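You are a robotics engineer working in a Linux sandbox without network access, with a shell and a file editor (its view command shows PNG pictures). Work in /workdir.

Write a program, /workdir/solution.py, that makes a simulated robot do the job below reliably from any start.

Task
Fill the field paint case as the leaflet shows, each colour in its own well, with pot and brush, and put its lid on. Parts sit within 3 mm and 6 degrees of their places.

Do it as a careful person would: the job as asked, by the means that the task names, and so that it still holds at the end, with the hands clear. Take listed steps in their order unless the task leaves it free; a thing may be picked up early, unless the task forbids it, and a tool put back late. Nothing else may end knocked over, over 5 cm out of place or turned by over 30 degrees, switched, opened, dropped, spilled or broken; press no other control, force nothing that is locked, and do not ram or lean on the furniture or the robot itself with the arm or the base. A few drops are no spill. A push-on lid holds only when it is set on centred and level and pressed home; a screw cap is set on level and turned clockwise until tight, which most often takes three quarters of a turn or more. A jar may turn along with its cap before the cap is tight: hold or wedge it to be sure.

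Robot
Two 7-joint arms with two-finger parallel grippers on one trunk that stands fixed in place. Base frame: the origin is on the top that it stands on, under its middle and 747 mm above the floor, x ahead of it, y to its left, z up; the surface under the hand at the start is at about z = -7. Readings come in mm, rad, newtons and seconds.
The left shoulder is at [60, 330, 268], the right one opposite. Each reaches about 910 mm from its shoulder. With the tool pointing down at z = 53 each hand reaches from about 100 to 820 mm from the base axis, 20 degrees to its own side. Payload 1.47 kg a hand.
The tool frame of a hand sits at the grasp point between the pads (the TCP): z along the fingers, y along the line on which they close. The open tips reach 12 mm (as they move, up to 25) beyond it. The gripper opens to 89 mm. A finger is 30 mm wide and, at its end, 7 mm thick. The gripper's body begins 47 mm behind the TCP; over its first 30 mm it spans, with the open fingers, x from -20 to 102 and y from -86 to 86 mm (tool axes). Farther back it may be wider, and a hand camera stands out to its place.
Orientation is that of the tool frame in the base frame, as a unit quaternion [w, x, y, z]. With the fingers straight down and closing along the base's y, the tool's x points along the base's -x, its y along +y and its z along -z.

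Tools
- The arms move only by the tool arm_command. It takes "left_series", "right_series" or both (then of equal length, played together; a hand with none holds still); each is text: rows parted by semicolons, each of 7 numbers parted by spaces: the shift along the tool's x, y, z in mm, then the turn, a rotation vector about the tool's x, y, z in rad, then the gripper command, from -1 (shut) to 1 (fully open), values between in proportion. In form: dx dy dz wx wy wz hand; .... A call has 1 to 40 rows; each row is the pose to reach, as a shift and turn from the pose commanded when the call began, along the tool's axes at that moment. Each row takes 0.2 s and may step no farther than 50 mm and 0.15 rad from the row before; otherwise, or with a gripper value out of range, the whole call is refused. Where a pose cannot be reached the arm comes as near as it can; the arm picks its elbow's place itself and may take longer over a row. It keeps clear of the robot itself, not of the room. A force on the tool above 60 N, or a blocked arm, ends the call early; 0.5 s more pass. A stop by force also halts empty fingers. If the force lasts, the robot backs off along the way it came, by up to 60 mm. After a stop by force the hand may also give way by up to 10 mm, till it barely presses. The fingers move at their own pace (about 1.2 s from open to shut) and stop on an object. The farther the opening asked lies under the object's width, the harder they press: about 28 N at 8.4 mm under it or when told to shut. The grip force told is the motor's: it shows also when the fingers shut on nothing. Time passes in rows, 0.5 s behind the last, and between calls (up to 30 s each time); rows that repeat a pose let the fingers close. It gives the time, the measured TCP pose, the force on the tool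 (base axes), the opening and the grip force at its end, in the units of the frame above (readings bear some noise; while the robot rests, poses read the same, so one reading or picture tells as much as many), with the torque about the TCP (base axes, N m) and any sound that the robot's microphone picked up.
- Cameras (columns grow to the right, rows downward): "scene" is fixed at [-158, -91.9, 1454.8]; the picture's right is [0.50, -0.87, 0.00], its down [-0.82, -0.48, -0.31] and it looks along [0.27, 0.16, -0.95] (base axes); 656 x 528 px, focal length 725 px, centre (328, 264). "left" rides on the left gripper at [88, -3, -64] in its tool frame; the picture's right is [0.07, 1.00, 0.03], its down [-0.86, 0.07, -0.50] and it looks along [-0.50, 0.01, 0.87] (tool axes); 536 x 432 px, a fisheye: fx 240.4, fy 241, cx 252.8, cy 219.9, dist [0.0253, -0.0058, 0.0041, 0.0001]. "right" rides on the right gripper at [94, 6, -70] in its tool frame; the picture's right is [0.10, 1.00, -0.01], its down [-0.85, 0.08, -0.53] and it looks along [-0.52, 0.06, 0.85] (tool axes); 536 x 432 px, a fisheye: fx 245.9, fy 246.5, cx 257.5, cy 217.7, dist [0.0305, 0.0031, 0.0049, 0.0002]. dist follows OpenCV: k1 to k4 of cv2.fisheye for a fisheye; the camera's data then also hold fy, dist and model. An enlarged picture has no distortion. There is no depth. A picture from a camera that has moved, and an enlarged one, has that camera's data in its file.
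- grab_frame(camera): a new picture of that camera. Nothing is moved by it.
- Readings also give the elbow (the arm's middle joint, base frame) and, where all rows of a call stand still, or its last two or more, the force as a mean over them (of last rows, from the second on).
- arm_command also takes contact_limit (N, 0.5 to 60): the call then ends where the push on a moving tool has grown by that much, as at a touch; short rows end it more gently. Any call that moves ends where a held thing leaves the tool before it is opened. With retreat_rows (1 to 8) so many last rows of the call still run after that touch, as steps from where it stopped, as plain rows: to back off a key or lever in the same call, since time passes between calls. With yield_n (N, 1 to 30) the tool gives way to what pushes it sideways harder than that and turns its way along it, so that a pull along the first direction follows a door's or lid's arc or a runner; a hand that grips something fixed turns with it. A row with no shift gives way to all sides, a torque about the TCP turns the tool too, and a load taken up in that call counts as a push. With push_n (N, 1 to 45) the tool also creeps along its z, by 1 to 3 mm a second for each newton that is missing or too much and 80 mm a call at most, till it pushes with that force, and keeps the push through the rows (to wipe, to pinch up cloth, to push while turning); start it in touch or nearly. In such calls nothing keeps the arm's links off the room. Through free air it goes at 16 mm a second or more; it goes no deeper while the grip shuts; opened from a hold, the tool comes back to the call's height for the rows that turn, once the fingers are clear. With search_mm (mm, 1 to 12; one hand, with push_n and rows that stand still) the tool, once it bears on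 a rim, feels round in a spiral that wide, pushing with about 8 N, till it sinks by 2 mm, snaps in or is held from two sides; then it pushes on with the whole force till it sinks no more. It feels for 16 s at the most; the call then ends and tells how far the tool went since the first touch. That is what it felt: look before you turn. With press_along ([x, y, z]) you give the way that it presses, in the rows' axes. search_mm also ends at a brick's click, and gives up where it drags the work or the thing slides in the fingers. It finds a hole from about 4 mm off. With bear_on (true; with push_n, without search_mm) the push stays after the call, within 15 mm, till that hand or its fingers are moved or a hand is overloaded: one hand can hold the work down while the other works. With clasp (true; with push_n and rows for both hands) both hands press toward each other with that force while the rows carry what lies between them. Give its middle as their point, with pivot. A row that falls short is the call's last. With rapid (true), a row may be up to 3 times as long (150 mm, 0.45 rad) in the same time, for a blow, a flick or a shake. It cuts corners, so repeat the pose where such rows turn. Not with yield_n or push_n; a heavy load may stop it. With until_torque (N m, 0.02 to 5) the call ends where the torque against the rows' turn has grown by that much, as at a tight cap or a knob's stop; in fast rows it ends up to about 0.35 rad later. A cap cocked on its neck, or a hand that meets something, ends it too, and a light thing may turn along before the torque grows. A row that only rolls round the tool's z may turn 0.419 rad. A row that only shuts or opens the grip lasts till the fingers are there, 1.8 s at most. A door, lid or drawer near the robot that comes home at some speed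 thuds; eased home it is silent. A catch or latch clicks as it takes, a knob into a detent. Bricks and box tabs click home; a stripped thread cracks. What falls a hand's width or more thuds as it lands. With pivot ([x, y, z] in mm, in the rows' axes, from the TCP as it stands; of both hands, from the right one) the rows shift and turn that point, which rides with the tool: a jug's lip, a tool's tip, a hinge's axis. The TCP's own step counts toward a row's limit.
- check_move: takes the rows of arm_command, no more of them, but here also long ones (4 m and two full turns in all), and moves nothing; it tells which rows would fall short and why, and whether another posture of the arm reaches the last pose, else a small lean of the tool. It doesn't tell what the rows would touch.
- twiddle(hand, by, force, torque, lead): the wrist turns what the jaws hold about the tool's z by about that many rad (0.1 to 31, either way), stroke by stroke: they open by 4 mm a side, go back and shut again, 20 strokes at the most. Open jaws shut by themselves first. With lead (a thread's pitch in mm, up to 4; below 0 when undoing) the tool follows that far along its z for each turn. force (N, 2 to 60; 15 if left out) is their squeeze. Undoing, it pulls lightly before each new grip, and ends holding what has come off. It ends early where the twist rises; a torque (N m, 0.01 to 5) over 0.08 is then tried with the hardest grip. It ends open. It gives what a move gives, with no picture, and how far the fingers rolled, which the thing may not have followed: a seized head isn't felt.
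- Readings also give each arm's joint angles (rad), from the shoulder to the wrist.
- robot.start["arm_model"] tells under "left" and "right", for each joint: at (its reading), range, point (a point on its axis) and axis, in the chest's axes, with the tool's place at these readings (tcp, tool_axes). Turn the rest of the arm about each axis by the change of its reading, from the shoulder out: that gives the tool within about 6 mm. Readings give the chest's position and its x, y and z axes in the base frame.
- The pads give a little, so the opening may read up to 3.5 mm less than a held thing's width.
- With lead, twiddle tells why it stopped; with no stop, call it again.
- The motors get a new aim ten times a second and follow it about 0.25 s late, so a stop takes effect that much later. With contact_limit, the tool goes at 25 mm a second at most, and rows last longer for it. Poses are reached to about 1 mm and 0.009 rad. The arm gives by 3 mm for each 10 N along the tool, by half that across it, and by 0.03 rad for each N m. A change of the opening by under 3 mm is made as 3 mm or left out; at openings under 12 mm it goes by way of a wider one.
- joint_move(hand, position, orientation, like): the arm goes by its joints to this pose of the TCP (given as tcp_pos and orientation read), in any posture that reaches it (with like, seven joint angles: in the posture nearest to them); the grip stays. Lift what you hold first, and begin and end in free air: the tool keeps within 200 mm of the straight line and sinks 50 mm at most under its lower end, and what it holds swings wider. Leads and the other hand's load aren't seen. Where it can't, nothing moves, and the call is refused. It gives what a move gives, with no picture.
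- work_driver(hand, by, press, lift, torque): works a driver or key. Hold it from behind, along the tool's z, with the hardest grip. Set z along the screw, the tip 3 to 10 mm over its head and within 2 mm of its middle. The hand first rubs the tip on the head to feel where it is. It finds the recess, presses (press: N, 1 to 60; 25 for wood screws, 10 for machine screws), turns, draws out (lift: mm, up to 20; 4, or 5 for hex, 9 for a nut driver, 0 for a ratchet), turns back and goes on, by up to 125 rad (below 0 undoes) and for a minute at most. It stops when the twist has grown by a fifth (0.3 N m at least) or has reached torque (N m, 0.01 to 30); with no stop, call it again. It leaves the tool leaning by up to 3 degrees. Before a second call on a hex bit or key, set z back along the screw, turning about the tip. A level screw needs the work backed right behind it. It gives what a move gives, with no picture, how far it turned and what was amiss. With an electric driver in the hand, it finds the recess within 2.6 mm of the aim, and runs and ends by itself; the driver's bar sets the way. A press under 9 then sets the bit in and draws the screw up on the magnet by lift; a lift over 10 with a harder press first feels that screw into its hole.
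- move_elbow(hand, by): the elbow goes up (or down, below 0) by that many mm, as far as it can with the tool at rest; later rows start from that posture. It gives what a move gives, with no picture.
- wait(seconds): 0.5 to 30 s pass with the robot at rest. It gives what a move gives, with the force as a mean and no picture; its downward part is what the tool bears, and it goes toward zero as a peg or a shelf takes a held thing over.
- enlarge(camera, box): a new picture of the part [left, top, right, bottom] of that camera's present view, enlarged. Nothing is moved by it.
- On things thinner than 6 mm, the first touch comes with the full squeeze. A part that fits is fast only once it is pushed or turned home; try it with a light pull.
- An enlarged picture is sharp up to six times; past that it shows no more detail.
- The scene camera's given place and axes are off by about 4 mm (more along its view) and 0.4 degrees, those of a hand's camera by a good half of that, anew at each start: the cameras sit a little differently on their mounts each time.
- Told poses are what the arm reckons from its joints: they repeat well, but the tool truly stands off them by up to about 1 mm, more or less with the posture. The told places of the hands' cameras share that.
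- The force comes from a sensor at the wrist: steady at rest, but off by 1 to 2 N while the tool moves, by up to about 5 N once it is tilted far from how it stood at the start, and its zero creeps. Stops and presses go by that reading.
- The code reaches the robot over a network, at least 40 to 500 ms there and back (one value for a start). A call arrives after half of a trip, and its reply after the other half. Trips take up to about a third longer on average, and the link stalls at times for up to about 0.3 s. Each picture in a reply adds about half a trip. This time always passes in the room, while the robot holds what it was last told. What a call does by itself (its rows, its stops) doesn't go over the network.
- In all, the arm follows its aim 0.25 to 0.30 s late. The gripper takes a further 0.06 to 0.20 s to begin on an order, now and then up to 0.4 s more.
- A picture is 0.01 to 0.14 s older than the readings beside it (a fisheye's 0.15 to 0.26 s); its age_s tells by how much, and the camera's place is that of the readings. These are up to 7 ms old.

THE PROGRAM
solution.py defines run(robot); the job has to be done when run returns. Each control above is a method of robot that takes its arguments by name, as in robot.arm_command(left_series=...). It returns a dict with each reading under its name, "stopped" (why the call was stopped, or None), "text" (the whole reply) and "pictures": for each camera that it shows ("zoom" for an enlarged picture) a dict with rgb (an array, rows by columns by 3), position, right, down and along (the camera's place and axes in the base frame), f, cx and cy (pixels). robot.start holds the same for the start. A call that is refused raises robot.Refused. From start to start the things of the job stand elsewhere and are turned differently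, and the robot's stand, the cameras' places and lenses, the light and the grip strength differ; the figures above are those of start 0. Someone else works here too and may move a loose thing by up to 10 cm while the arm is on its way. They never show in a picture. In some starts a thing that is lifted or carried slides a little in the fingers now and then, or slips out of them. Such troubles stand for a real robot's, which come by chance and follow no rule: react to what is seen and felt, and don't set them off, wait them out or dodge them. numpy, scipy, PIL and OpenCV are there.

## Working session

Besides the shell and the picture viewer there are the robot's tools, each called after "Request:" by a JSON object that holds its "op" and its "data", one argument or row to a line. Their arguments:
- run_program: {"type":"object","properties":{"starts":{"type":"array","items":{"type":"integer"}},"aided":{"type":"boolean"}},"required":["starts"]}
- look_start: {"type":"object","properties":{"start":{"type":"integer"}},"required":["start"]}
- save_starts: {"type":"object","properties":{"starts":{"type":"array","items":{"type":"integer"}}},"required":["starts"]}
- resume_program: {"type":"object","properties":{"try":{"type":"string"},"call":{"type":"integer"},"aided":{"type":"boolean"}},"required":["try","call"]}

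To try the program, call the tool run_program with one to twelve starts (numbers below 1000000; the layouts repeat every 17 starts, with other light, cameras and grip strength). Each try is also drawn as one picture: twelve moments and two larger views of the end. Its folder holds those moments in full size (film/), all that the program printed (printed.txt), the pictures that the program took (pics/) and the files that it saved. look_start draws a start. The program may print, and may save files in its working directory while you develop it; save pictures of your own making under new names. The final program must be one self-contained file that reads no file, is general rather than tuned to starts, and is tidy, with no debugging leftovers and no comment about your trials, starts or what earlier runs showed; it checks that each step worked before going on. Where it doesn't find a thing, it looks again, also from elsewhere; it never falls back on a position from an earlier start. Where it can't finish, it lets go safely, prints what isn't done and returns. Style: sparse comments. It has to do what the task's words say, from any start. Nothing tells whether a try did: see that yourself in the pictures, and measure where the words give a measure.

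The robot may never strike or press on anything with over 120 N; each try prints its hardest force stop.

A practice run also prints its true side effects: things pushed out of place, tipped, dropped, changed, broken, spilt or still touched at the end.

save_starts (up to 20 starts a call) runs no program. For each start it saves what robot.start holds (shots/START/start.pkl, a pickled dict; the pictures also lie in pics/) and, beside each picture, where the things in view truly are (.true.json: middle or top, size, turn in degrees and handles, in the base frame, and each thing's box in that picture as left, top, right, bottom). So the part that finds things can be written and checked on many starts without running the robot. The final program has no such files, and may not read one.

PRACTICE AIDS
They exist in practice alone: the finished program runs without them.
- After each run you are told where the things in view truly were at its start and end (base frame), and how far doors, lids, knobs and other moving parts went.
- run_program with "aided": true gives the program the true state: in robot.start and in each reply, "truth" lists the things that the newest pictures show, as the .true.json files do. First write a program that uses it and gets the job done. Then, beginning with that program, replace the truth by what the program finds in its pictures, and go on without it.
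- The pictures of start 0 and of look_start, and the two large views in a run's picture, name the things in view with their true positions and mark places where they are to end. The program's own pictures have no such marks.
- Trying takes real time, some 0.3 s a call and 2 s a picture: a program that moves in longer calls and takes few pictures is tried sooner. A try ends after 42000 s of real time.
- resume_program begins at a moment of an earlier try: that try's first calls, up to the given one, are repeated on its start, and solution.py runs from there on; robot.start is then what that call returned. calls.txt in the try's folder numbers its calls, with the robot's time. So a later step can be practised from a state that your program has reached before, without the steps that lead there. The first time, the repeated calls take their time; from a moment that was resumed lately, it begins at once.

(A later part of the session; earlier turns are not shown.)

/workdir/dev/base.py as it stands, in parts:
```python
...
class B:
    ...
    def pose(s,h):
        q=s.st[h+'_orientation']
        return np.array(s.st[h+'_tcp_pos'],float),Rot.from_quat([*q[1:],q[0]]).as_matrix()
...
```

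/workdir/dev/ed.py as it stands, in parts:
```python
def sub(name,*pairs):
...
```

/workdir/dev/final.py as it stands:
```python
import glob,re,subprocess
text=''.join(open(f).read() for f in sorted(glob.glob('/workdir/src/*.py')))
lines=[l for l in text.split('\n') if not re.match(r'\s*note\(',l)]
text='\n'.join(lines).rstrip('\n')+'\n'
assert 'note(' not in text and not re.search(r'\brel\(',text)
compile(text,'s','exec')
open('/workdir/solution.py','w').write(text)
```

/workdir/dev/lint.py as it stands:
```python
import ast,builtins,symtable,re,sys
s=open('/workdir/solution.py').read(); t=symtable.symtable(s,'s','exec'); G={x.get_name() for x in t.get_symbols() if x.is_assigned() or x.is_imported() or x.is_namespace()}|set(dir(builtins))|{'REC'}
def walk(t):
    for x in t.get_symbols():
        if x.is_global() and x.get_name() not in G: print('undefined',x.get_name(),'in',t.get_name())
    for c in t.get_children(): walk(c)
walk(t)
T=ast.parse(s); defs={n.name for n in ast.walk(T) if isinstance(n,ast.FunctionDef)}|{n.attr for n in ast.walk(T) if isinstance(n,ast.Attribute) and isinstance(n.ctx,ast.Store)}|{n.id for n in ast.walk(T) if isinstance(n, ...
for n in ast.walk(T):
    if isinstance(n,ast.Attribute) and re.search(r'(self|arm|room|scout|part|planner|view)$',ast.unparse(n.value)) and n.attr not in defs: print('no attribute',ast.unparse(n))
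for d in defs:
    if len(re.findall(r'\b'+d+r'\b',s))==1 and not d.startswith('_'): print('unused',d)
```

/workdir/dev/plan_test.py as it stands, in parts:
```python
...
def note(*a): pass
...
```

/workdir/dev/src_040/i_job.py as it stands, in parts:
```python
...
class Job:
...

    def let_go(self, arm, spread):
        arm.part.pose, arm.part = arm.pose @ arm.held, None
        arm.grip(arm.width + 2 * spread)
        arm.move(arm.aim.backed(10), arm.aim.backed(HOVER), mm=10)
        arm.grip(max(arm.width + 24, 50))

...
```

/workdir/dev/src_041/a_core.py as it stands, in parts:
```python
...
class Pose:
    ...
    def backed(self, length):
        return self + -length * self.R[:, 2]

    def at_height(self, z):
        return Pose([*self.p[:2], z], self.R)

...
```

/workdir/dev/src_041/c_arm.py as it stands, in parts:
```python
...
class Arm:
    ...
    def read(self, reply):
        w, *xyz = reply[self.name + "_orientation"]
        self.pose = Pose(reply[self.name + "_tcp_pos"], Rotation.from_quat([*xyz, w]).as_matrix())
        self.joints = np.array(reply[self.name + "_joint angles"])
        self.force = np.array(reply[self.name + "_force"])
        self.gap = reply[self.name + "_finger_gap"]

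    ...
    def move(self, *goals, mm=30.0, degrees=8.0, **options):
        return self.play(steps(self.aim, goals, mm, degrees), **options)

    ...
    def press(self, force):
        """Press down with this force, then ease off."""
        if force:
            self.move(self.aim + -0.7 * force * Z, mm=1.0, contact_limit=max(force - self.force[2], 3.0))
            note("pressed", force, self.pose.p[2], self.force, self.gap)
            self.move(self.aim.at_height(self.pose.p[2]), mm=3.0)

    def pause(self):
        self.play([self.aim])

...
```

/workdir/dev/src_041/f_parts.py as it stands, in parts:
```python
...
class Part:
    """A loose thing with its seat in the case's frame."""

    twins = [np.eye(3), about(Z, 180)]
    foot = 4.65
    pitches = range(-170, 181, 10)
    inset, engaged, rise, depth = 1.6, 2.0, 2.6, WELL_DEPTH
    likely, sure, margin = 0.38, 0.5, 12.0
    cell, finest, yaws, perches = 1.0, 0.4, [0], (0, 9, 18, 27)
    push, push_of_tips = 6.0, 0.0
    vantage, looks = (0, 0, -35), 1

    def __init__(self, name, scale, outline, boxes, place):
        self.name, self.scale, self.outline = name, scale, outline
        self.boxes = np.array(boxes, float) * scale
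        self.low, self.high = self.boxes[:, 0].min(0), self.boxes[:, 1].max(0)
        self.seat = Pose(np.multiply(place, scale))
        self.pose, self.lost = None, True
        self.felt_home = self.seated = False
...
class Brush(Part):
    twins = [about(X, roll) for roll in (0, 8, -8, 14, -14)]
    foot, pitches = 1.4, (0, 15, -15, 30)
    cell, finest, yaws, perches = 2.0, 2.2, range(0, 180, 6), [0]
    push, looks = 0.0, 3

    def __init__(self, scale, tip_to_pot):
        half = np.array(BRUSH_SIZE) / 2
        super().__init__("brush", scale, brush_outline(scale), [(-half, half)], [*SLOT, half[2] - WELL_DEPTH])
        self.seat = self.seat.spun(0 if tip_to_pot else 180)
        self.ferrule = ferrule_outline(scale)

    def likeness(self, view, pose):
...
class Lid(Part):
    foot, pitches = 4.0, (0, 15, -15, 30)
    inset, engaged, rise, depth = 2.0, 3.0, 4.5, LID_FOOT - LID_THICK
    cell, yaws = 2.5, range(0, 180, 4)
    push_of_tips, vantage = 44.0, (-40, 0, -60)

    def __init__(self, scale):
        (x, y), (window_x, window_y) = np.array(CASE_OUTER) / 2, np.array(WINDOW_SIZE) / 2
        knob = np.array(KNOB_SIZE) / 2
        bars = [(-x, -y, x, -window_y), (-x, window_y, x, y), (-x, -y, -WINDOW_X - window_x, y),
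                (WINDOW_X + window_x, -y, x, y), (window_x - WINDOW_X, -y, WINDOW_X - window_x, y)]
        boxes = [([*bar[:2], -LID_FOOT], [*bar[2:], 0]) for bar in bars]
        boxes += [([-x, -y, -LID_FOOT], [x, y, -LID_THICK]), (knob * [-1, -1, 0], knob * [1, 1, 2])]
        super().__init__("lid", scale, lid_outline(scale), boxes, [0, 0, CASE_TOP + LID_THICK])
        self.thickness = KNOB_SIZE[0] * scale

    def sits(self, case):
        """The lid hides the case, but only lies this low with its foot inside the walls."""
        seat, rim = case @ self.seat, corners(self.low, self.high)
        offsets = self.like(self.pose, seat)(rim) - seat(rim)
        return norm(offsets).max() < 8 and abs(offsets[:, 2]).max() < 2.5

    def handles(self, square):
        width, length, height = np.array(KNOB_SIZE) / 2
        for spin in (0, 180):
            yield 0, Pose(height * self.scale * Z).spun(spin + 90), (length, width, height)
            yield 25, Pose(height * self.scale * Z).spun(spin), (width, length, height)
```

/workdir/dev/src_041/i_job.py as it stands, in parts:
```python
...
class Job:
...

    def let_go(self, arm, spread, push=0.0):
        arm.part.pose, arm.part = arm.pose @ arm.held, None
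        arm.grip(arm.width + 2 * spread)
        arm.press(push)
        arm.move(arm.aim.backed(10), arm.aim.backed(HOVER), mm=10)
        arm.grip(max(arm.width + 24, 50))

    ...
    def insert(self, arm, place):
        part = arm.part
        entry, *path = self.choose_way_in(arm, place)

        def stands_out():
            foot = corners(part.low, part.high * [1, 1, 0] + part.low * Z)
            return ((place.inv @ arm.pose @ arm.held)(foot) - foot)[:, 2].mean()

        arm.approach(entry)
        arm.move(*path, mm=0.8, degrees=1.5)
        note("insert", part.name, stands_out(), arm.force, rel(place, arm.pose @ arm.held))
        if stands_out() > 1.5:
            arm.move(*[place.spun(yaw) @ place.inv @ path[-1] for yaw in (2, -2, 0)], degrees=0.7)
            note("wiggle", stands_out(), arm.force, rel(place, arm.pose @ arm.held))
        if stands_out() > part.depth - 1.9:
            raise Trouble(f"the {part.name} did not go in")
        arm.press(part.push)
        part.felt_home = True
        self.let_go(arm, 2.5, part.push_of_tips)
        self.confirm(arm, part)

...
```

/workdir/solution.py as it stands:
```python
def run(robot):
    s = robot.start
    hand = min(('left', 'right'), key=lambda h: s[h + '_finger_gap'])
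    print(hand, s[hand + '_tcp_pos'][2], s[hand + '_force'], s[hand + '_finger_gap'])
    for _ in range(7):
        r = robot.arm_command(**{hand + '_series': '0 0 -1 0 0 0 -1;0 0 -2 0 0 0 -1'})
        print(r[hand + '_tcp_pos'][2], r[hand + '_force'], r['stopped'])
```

```bash
cd /workdir; python3 - <<'E'
exec(open('/workdir/dev/ed.py').read())
sub('c',("""        if force:
            self.move(self.aim + -0.7""","""    def pause(self):""","""        self.move(self.aim + -0.7 * force * Z, mm=1.0, contact_limit=max(force - self.force[2], 3.0))
        note("pressed", force, self.pose.p[2], self.force, self.gap)
        self.move(self.aim.at_height(self.pose.p[2]), mm=3.0)

"""))
sub('i',("""        arm.press(part.push)
        part.felt_home = True
        self.let_go(arm, 2.5, part.push_of_tips)
""","""        for push in part.pushes:
            arm.press(push)
            if stands_out() < 1.5:
                break
        part.felt_home = True
        self.let_go(arm, 2.5)
"""),
("""    def let_go(self, arm, spread, push=0.0):""","""    def let_go(self, arm, spread):"""),
("""        arm.press(push)
        arm.move(arm.aim.backed(10)""","""        arm.move(arm.aim.backed(10)"""))
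sub('f',("""    push, push_of_tips = 6.0, 0.0
    vantage, looks = (0, 0, -35), 1""","""    pushes, vantage, looks = [6.0], (0, 0, -35), 1"""),
("""    push_of_tips, vantage = 44.0, (-40, 0, -60)""","""    pushes, vantage = [15.0, 44.0], (-40, 0, -60)"""),
("""    push, looks = 0.0, 3""","""    pushes, looks = [], 3"""))
E
sed -n '/def press/,/def grip/p' src/c_arm.py; grep -n "push" src/*.py | grep -v b_view
sh dev/p.sh 41 59 775 800 10; python3 dev/l.py runs/041_start59 779 784 | cut -c1-200; python3 dev/pp.py runs/041_start58 745 765 777
```

```text
    def press(self, force):
        """Press down with this force, then ease off."""
        self.move(self.aim + -0.7 * force * Z, mm=1.0, contact_limit=max(force - self.force[2], 3.0))
        note("pressed", force, self.pose.p[2], self.force, self.gap)
        self.move(self.aim.at_height(self.pose.p[2]), mm=3.0)

    def pause(self):
        self.play([self.aim])

    def grip(self, opening):
src/f_parts.py:17:    pushes, vantage, looks = [6.0], (0, 0, -35), 1
src/f_parts.py:217:    pushes, looks = [], 3
src/f_parts.py:280:    pushes, vantage = [15.0, 44.0], (-40, 0, -60)
src/i_job.py:241:        for push in part.pushes:
src/i_job.py:242:            arm.press(push)
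#777 exam pan 12 [207.1 317.1 0.5] 0.8 0.9 [ 0.7 -0.7 0.7 0.2 0.9 0.4]
#781 gap 32.4 [-0.3 0. 0.2]
#782 T the right hand fell short
#787 held pan 12 0.6 [ 0.1 0.2 -0.5 0.4 -0.4 0.4] 32.40
#790 stopover [335.3 298.9 35.1] 170.0 0.53

779 arm_command {'right_series': '-1.02157 -0.64688 12.04939 0.00089 0.00000 -0.00505 0.08950;'}
     [207.2, 315.4, 46.3] [0.834, 0.909, 0.651, 1.457, -0.501, 0.834, -0.571] [209.0, -118.0, 415.2] [-0.6, -0.2, 0.0] 48.4 None
780 arm_command {'right_series': '0.00000 0.00000 4.40000 0.00000 0.00000 0.00000 0.08950;0.00', 'contact_limit': 7}
     [205.1, 318.8, 24.4] [0.857, 0.953, 0.63, 1.438, -0.517, 0.805, -0.564] [209.1, -111.0, 403.0] [-0.4, -0.3, -0.1] 48.4 None
781 arm_command {'right_series': '0.00000 0.00000 0.00000 0.00000 0.00000 0.00000 -1.00000'}
     [205.1, 318.8, 24.3] [0.857, 0.955, 0.63, 1.438, -0.517, 0.805, -0.564] [209.1, -109.9, 403.0] [-0.3, 0.0, 0.2] 32.4 None
782 arm_command {'right_series': '1.04189 0.00000 -5.90885 0.00000 0.00000 0.00000 -1.00000;2.'}
     [205.1, 318.8, 27.0] [0.855, 0.949, 0.632, 1.44, -0.515, 0.808, -0.564] [209.0, -111.1, 404.0] [-0.6, -0.2, -0.1] 32.4 None
783 arm_command {'right_series': '0.00000 0.00000 0.00000 0.00000 0.00000 0.00000 -1.00000;0.0'}
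     [205.1, 318.7, 27.0] [0.855, 0.949, 0.632, 1.44, -0.515, 0.81, -0.564] [209.0, -111.1, 404.0] [-0.5, -0.2, -0.3] 32.4 None
784 check_move {'right_series': '0.87976 0.86928 -31.56893 0.00058 0.00237 0.00889 -1.00000;-'}
```

```bash
cd /workdir; python3 dev/final.py; python3 dev/lint.py; python3 -m pyflakes solution.py 2>&1 | head; awk 'length>120' solution.py; grep -n "open(\|truth\|pickle\|imwrite\|sleep" solution.py; grep -n "#" solution.py | cut -c1-130; grep -n "print(" solution.py | cut -c1-110; tail -12 solution.py; cp solution.py dev/final_044.py; cp -r src dev/src_044; ls runs | sed 's/.*start//' | sort -nu | tail -3; ls shots | sort -n | tail -1
```

```text
unused run
python3.13: No module named pyflakes
36:# ---------------------------------------------------------------- geometry
180:# ---------------------------------------------------------------- pictures and outlines
366:# ---------------------------------------------------------------- the arms
563:# ---------------------------------------------------------------- the shapes
565:# Case frame: origin on the white insert, x toward the pot's well, y toward the first row.
573:# Pans, pot and brush have their origin in the middle; the brush's x runs to its tip.
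579:# Lid frame: origin on top of the frame, under the knob.
583:# The leaflet's picture from above, and the sheet about its middle.
699:# ---------------------------------------------------------------- finding things
894:# ---------------------------------------------------------------- the parts
1197:# ---------------------------------------------------------------- the room and the ways through it
1483:# ---------------------------------------------------------------- moving about and looking
1798:# ---------------------------------------------------------------- the job
2049:        print(f"Trying again: {trouble}")
2101:            print(f"Leaving the {part.name} for now: {reason}")
2151:            print("Not done: nothing has been put into the case.")
2153:            print("Not done. Not in place: " + ", ".join(missing))
2155:            print("Done: the case is filled and its lid is on.")
2163:        print(f"Stopping: {reason}")
            print("Not done. Not in place: " + ", ".join(missing))
        else:
            print("Done: the case is filled and its lid is on.")


def run(robot):
    job = Job(robot)
    try:
        job.work()
    except Exception as reason:
        print(f"Stopping: {reason}")
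    job.finish()
65
69
70
36
```

Request:
{"op": "run_program", "data": {
  "starts": [102,103,104,105,106,107]
}}

```text
start 102: the program ran to its end; ended at 1403 s after 918 calls; force stops 0; side effects: none; picture: runs/044_start102/film.png
truly, at the start (base frame, mm): large yellow paint pan middle [131.0, 149.0, -1.0], turned 134.0 degrees; large orange paint pan middle [308.0, 295.0, 10.0], turned -134.0 degrees; large red paint pan middle [309.0, 205.0, 10.0], turned 67.0 degrees; large pink paint pan middle [265.0, -250.0, 10.0], turned -129.0 degrees; large purple paint pan middle [219.0, -309.0, 10.0], turned -14.0 degrees; large blue paint pan middle [186.0, 231.0, 7.0], turned -86.0 degrees; large teal paint pan middle [293.0, -126.0, 10.0], turned -165.0 degrees; large green paint pan middle [85.0, -115.0, -1.0], turned 13.0 degrees; large beige paint pan middle [103.0, -185.0, -1.0], turned -125.0 degrees; large brown paint pan middle [243.0, 408.0, 8.0], turned -47.0 degrees; large grey paint pan middle [170.0, -77.0, -1.0], turned 160.0 degrees; large black paint pan middle [359.0, 411.0, 6.0], turned 133.0 degrees; steel water pot middle [447.0, 307.0, 14.0], turned -21.0 degrees; red travel brush middle [420.0, 151.0, 15.0], turned 89.0 degrees; paint case lid middle [432.0, -238.0, 19.0], turned 90.0 degrees; paint case leaflet middle [621.0, 5.0, 125.0], turned -91.0 degrees
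truly, at the end (base frame, mm): large yellow paint pan middle [325.0, 147.0, 14.0], turned 88.0 degrees; large orange paint pan middle [325.0, 120.0, 14.0], turned 89.0 degrees; large red paint pan middle [324.0, 92.0, 14.0], turned -92.0 degrees; large pink paint pan middle [324.0, 65.0, 14.0], turned -92.0 degrees; large purple paint pan middle [323.0, 37.0, 14.0], turned -92.0 degrees; large blue paint pan middle [322.0, 10.0, 14.0], turned 88.0 degrees; large teal paint pan middle [274.0, 149.0, 14.0], turned -92.0 degrees; large green paint pan middle [274.0, 121.0, 14.0], turned 88.0 degrees; large beige paint pan middle [273.0, 94.0, 14.0], turned -92.0 degrees; large brown paint pan middle [272.0, 67.0, 14.0], turned -92.0 degrees; large grey paint pan middle [271.0, 39.0, 14.0], turned 88.0 degrees; large black paint pan middle [270.0, 12.0, 14.0], turned 88.0 degrees; steel water pot middle [294.0, -39.0, 19.0], turned -82.0 degrees; red travel brush middle [230.0, 80.0, 14.0], turned -91.0 degrees; paint case lid middle [281.0, 48.0, 40.0], turned 88.0 degrees; folded teal t-shirt middle [116.0, 725.0, 24.0], turned -90.0 degrees
Trying again: the pan 7 is not where it was
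Trying again: the pan 9 is not where it was
Trying again: the pan 11 lies otherwise than it seemed
Done: the case is filled and its lid is on.

start 103: the program ran to its end; ended at 1061 s after 876 calls; force stops 0; side effects: none; picture: runs/044_start103/film.png
truly, at the start (base frame, mm): large yellow paint pan middle [309.0, 672.0, 7.0], turned 59.0 degrees; large orange paint pan middle [97.0, 122.0, 2.0], turned -118.0 degrees; large red paint pan middle [198.0, -51.0, 13.0], turned -71.0 degrees; large pink paint pan middle [286.0, 15.0, 13.0], turned 97.0 degrees; large purple paint pan middle [250.0, 134.0, 13.0], turned 126.0 degrees; large blue paint pan middle [362.0, 630.0, 13.0], turned 10.0 degrees; large teal paint pan middle [137.0, 482.0, 2.0], turned 35.0 degrees; large green paint pan middle [266.0, 522.0, 13.0], turned 5.0 degrees; large beige paint pan middle [331.0, 493.0, 13.0], turned 39.0 degrees; large brown paint pan middle [247.0, 679.0, 7.0], turned 155.0 degrees; large grey paint pan middle [141.0, 28.0, 2.0], turned -73.0 degrees; large black paint pan middle [249.0, -85.0, 13.0], turned 15.0 degrees; steel water pot middle [459.0, 550.0, 17.0], turned 59.0 degrees; red travel brush middle [441.0, 396.0, 14.0], turned 102.0 degrees; paint case lid middle [404.0, 31.0, 22.0], turned 92.0 degrees; paint case leaflet middle [622.0, 248.0, 129.0], turned -94.0 degrees
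truly, at the end (base frame, mm): large yellow paint pan middle [336.0, 410.0, 17.0], turned 86.0 degrees; large orange paint pan middle [334.0, 383.0, 17.0], turned -94.0 degrees; large red paint pan middle [332.0, 356.0, 17.0], turned 86.0 degrees; large pink paint pan middle [330.0, 329.0, 17.0], turned -94.0 degrees; large purple paint pan middle [329.0, 302.0, 17.0], turned 86.0 degrees; large blue paint pan middle [327.0, 275.0, 17.0], turned -94.0 degrees; large teal paint pan middle [285.0, 413.0, 17.0], turned 86.0 degrees; large green paint pan middle [283.0, 387.0, 17.0], turned 86.0 degrees; large beige paint pan middle [282.0, 360.0, 17.0], turned 86.0 degrees; large brown paint pan middle [279.0, 332.0, 17.0], turned 86.0 degrees; large grey paint pan middle [278.0, 305.0, 17.0], turned -94.0 degrees; large black paint pan middle [276.0, 279.0, 17.0], turned 86.0 degrees; steel water pot middle [298.0, 226.0, 22.0], turned -38.0 degrees; red travel brush middle [238.0, 349.0, 17.0], turned -94.0 degrees; paint case lid middle [288.0, 314.0, 43.0], turned 86.0 degrees; teal t-shirt middle [422.0, 863.0, 26.0], its own corners (two of the hem, then the upper outer ends) [[346.0, 889.0, -2.0], [409.0, 835.0, 1.0], [404.0, 779.0, -3.0], [374.0, 956.0, -3.0]], the middle of its top edge [518.0, 831.0, 5.0], 18% lying open
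Trying again: the pan 1 lies otherwise than it seemed
Done: the case is filled and its lid is on.

start 104: the program ran to its end; ended at 859 s after 798 calls; force stops 1, the hardest at 60 N; side effects: none; picture: runs/044_start104/film.png
truly, at the start (base frame, mm): large yellow paint pan middle [209.0, 156.0, 10.0], turned 174.0 degrees; large orange paint pan middle [253.0, -380.0, 10.0], turned 28.0 degrees; large red paint pan middle [147.0, -2.0, -1.0], turned 49.0 degrees; large pink paint pan middle [282.0, -361.0, 10.0], turned 32.0 degrees; large purple paint pan middle [137.0, -413.0, -1.0], turned 120.0 degrees; large blue paint pan middle [252.0, -437.0, 10.0], turned -86.0 degrees; large teal paint pan middle [168.0, 57.0, -1.0], turned -141.0 degrees; large green paint pan middle [172.0, -139.0, -1.0], turned -1.0 degrees; large beige paint pan middle [122.0, -254.0, -1.0], turned -51.0 degrees; large brown paint pan middle [250.0, 67.0, 10.0], turned 173.0 degrees; large grey paint pan middle [370.0, 129.0, 10.0], turned -135.0 degrees; large black paint pan middle [275.0, 264.0, 6.0], turned -3.0 degrees; steel water pot middle [451.0, 125.0, 14.0], turned -134.0 degrees; red travel brush middle [417.0, 19.0, 15.0], turned -86.0 degrees; paint case lid middle [433.0, -353.0, 19.0], turned 102.0 degrees; field paint case middle [290.0, -96.0, 17.0], turned -86.0 degrees
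truly, at the end (base frame, mm): large yellow paint pan middle [326.0, 2.0, 15.0], turned 94.0 degrees; large orange paint pan middle [328.0, -25.0, 15.0], turned 94.0 degrees; large red paint pan middle [330.0, -52.0, 15.0], turned 95.0 degrees; large pink paint pan middle [332.0, -79.0, 15.0], turned 94.0 degrees; large purple paint pan middle [334.0, -105.0, 15.0], turned -86.0 degrees; large blue paint pan middle [335.0, -132.0, 15.0], turned 94.0 degrees; large teal paint pan middle [276.0, -2.0, 15.0], turned -86.0 degrees; large green paint pan middle [277.0, -28.0, 15.0], turned -86.0 degrees; large beige paint pan middle [279.0, -55.0, 15.0], turned -86.0 degrees; large brown paint pan middle [281.0, -82.0, 15.0], turned 94.0 degrees; large grey paint pan middle [283.0, -109.0, 15.0], turned 94.0 degrees; large black paint pan middle [285.0, -136.0, 15.0], turned -86.0 degrees; steel water pot middle [313.0, -185.0, 19.0], turned -135.0 degrees; red travel brush middle [238.0, -73.0, 15.0], turned -86.0 degrees; paint case lid middle [292.0, -100.0, 40.0], turned 94.0 degrees; teal t-shirt middle [345.0, 475.0, 23.0], its own corners (two of the hem, then the upper outer ends) [[267.0, 491.0, -5.0], [336.0, 446.0, -2.0], [339.0, 389.0, -6.0], [284.0, 560.0, -6.0]], the middle of its top edge [445.0, 458.0, 2.0], 18% lying open
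Trying again: the pan 3 is not where it was
Trying again: stopped in row 13 (right hand): the force on the tool passed its limit at 60 N (the readings are from after the stop); the commanded pose is now the measured one
Done: the case is filled and its lid is on.

start 105: the program ran to its end; ended at 1243 s after 899 calls; force stops 0; side effects: none; picture: runs/044_start105/film.png
truly, at the start (base frame, mm): large yellow paint pan middle [233.0, -176.0, 10.0], turned -52.0 degrees; large orange paint pan middle [299.0, 305.0, 10.0], turned 5.0 degrees; large red paint pan middle [109.0, 70.0, 0.0], turned 79.0 degrees; large pink paint pan middle [206.0, 263.0, 10.0], turned -130.0 degrees; large purple paint pan middle [115.0, -179.0, 0.0], turned 153.0 degrees; large blue paint pan middle [250.0, 332.0, 10.0], turned 104.0 degrees; large teal paint pan middle [225.0, 183.0, 10.0], turned -78.0 degrees; large green paint pan middle [230.0, -300.0, 0.0], turned 165.0 degrees; large beige paint pan middle [299.0, -181.0, 10.0], turned 10.0 degrees; large brown paint pan middle [169.0, 366.0, 0.0], turned 101.0 degrees; large grey paint pan middle [159.0, 30.0, 0.0], turned 7.0 degrees; large black paint pan middle [376.0, -329.0, 10.0], turned 121.0 degrees; steel water pot middle [354.0, 240.0, 14.0], turned 51.0 degrees; red travel brush middle [402.0, 131.0, 16.0], turned -80.0 degrees; paint case lid middle [476.0, -249.0, 19.0], turned -80.0 degrees; paint work board middle [360.0, -18.0, 4.0], turned -80.0 degrees
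truly, at the end (base frame, mm): large yellow paint pan middle [312.0, 111.0, 15.0], turned -80.0 degrees; large orange paint pan middle [317.0, 85.0, 15.0], turned -80.0 degrees; large red paint pan middle [322.0, 58.0, 15.0], turned 100.0 degrees; large pink paint pan middle [326.0, 31.0, 15.0], turned -79.0 degrees; large purple paint pan middle [331.0, 5.0, 15.0], turned -80.0 degrees; large blue paint pan middle [336.0, -21.0, 15.0], turned 100.0 degrees; large teal paint pan middle [263.0, 102.0, 15.0], turned -80.0 degrees; large green paint pan middle [267.0, 75.0, 15.0], turned -80.0 degrees; large beige paint pan middle [272.0, 49.0, 15.0], turned 100.0 degrees; large brown paint pan middle [276.0, 22.0, 15.0], turned -80.0 degrees; large grey paint pan middle [281.0, -4.0, 15.0], turned -80.0 degrees; large black paint pan middle [286.0, -31.0, 15.0], turned -80.0 degrees; steel water pot middle [319.0, -76.0, 19.0], turned 3.0 degrees; red travel brush middle [233.0, 28.0, 15.0], turned -80.0 degrees; paint case lid middle [289.0, 6.0, 40.0], turned -80.0 degrees; teal t-shirt middle [283.0, 577.0, 24.0], its own corners (two of the hem, then the upper outer ends) [[202.0, 584.0, -5.0], [277.0, 547.0, -2.0], [286.0, 491.0, -5.0], [213.0, 655.0, -5.0]], the middle of its top edge [384.0, 570.0, 3.0], 18% lying open
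Trying again: the pan 3 is not where it was
Trying again: the left hand fell short
Done: the case is filled and its lid is on.

start 106: the program ran to its end; ended at 952 s after 759 calls; force stops 0; side effects: none; picture: runs/044_start106/film.png
truly, at the start (base frame, mm): large yellow paint pan middle [389.0, 401.0, 0.0], turned 159.0 degrees; large orange paint pan middle [370.0, 269.0, 10.0], turned 69.0 degrees; large red paint pan middle [217.0, 200.0, 0.0], turned 163.0 degrees; large pink paint pan middle [230.0, -280.0, 10.0], turned 127.0 degrees; large purple paint pan middle [60.0, -137.0, 0.0], turned -80.0 degrees; large blue paint pan middle [188.0, 126.0, 0.0], turned -58.0 degrees; large teal paint pan middle [249.0, -357.0, 10.0], turned 13.0 degrees; large green paint pan middle [229.0, -167.0, 10.0], turned -103.0 degrees; large beige paint pan middle [119.0, -155.0, 0.0], turned -150.0 degrees; large brown paint pan middle [298.0, 346.0, 10.0], turned -120.0 degrees; large grey paint pan middle [192.0, 24.0, 0.0], turned 75.0 degrees; large black paint pan middle [395.0, 308.0, 10.0], turned 151.0 degrees; steel water pot middle [528.0, 263.0, 14.0], turned -63.0 degrees; red travel brush middle [450.0, 114.0, 15.0], turned 83.0 degrees; paint case lid middle [408.0, -262.0, 19.0], turned 83.0 degrees; paint case leaflet middle [626.0, -124.0, 127.0], turned -97.0 degrees
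truly, at the end (base frame, mm): large yellow paint pan middle [361.0, 118.0, 15.0], turned 83.0 degrees; large orange paint pan middle [357.0, 92.0, 15.0], turned -97.0 degrees; large red paint pan middle [354.0, 66.0, 15.0], turned -97.0 degrees; large pink paint pan middle [350.0, 40.0, 15.0], turned 83.0 degrees; large purple paint pan middle [347.0, 13.0, 15.0], turned -97.0 degrees; large blue paint pan middle [344.0, -12.0, 15.0], turned -97.0 degrees; large teal paint pan middle [311.0, 124.0, 15.0], turned -97.0 degrees; large green paint pan middle [308.0, 98.0, 15.0], turned -98.0 degrees; large beige paint pan middle [305.0, 72.0, 15.0], turned -97.0 degrees; large brown paint pan middle [302.0, 46.0, 15.0], turned 83.0 degrees; large grey paint pan middle [298.0, 20.0, 15.0], turned 83.0 degrees; large black paint pan middle [294.0, -6.0, 15.0], turned 82.0 degrees; steel water pot middle [313.0, -58.0, 19.0], turned -129.0 degrees; red travel brush middle [263.0, 64.0, 15.0], turned -97.0 degrees; paint case lid middle [308.0, 27.0, 40.0], turned 83.0 degrees; folded teal t-shirt middle [213.0, 722.0, 25.0], turned -96.0 degrees
Trying again: stopped in row 4 (left hand): the held thing left the tool; the commanded pose is now the measured one
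Done: the case is filled and its lid is on.

start 107: the program ran to its end; ended at 1016 s after 845 calls; force stops 0; side effects: none; picture: runs/044_start107/film.png
truly, at the start (base frame, mm): large yellow paint pan middle [264.0, 305.0, 11.0], turned -152.0 degrees; large orange paint pan middle [297.0, 218.0, 11.0], turned -67.0 degrees; large red paint pan middle [117.0, 101.0, 0.0], turned 67.0 degrees; large pink paint pan middle [198.0, -206.0, 0.0], turned 164.0 degrees; large purple paint pan middle [348.0, 212.0, 11.0], turned 167.0 degrees; large blue paint pan middle [163.0, 179.0, 0.0], turned 122.0 degrees; large teal paint pan middle [318.0, -373.0, 11.0], turned 41.0 degrees; large green paint pan middle [103.0, -229.0, 0.0], turned 116.0 degrees; large beige paint pan middle [191.0, -117.0, 0.0], turned 173.0 degrees; large brown paint pan middle [178.0, 251.0, 11.0], turned -153.0 degrees; large grey paint pan middle [336.0, -231.0, 11.0], turned -111.0 degrees; large black paint pan middle [336.0, -275.0, 11.0], turned -98.0 degrees; steel water pot middle [387.0, 311.0, 15.0], turned 26.0 degrees; red travel brush middle [426.0, 118.0, 14.0], turned 111.0 degrees; paint case lid middle [463.0, -286.0, 20.0], turned 103.0 degrees; paint work board middle [369.0, -42.0, 5.0], turned -83.0 degrees
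truly, at the end (base frame, mm): large yellow paint pan middle [333.0, 87.0, 16.0], turned -84.0 degrees; large orange paint pan middle [336.0, 60.0, 16.0], turned -84.0 degrees; large red paint pan middle [339.0, 33.0, 16.0], turned 96.0 degrees; large pink paint pan middle [342.0, 6.0, 16.0], turned 96.0 degrees; large purple paint pan middle [345.0, -21.0, 16.0], turned 96.0 degrees; large blue paint pan middle [348.0, -47.0, 16.0], turned 96.0 degrees; large teal paint pan middle [283.0, 81.0, 16.0], turned 96.0 degrees; large green paint pan middle [286.0, 54.0, 16.0], turned -84.0 degrees; large beige paint pan middle [289.0, 28.0, 16.0], turned -84.0 degrees; large brown paint pan middle [292.0, 1.0, 16.0], turned -83.0 degrees; large grey paint pan middle [294.0, -26.0, 16.0], turned -84.0 degrees; large black paint pan middle [298.0, -53.0, 16.0], turned -84.0 degrees; steel water pot middle [328.0, -100.0, 20.0], turned -25.0 degrees; red travel brush middle [249.0, 9.0, 16.0], turned -84.0 degrees; paint case lid middle [303.0, -16.0, 41.0], turned 96.0 degrees; teal t-shirt middle [325.0, 557.0, 24.0], its own corners (two of the hem, then the upper outer ends) [[246.0, 568.0, -4.0], [318.0, 527.0, -1.0], [323.0, 471.0, -5.0], [260.0, 639.0, -5.0]], the middle of its top edge [426.0, 544.0, 3.0], 18% lying open
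Trying again: the fingers missed the pan 8
Trying again: the pan 8 is not where it was
Done: the case is filled and its lid is on.
```

```bash
cd /workdir; ls runs | tail -8; cmp solution.py dev/final_044.py && echo same; cat runs/044_start104/printed.txt | head -40; grep -n -i "stop\|force" runs/044_start104/calls.txt | head -20; wc -l runs/044_start104/calls.txt
```

```text
042_start47
043_start50
044_start102
044_start103
044_start104
044_start105
044_start106
044_start107
same
Trying again: the pan 3 is not where it was
Trying again: stopped in row 13 (right hand): the force on the tool passed its limit at 60 N (the readings are from after the stop); the commanded pose is now the measured one
Done: the case is filled and its lid is on.
798 runs/044_start104/calls.txt
```

```bash
cd /workdir; ls runs/044_start104; ls runs/044_start104/film | head -20; head -c 1500 runs/044_start104/calls.txt; ls runs/044_start104/pics | wc -l
```

```text
calls.txt
film
film.png
pics
printed.txt
solution.py
00_0s.png
01_37s.png
02_72s.png
03_101s.png
04_144s.png
05_200s.png
06_283s.png
07_391s.png
08_546s.png
09_638s.png
10_747s.png
11_859s.png
1 3.5 s joint_move
2 3.7 s check_move
3 7.2 s joint_move
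4 7.3 s enlarge
5 7.5 s enlarge
6 11.4 s joint_move
7 14.1 s joint_move
8 14.2 s check_move
9 17.0 s joint_move
10 18.6 s arm_command
11 18.8 s enlarge
12 19.1 s check_move
13 21.5 s joint_move
14 22.3 s arm_command
15 22.5 s enlarge
16 22.8 s check_move
17 25.2 s joint_move
18 26.1 s arm_command
19 26.2 s enlarge
20 26.6 s check_move
21 28.5 s joint_move
22 28.6 s check_move
23 29.6 s arm_command
24 30.5 s arm_command
25 30.6 s enlarge
26 31.0 s check_move
27 31.1 s check_move
28 31.9 s arm_command
29 34.3 s joint_move
30 35.1 s arm_command
31 35.2 s enlarge
32 37.4 s arm_command
33 37.5 s check_move
34 40.2 s joint_move
35 40.4 s check_move
36 42.6 s arm_command
37 43.4 s arm_command
38 43.5 s enlarge
39 45.5 s arm_command
40 47.8 s arm_command
41 48.8 s arm_command
42 49.0 s check_move
43 50.0 s arm_command
44 51.7 s joint_move
45 53.6 s joint_move
46 53.7 s check_move
47 56.4 s joint_move
48 58.5 s joint_move
49 60.0 s arm_command
50 60.2 s enlarge
51 60.5 s check_move
52 62.9 s joint_move
53 63.8 s arm_command
54 63.9 s enlarge
55 64.3 s check_move
56 66.7 s joint_move
57 67.5 s arm_command
58 67.7 s enlarge
59 68.1 s check_move
60 69.8 s joint_move
61 69.9 s check_move
62 70.9 s arm_command
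63 71.8 s arm_command
64 71.9 s enlarge
65 72.3 s check_move
66 72.4 s check_move
67 73.3 s arm_command
68 75.8 s joint_move
69 76.7 s arm_command
70 76.8 s enlarge
71 79.0 s arm_command
72 79.1 s check_move
73 80.4 s joint_mov362
```

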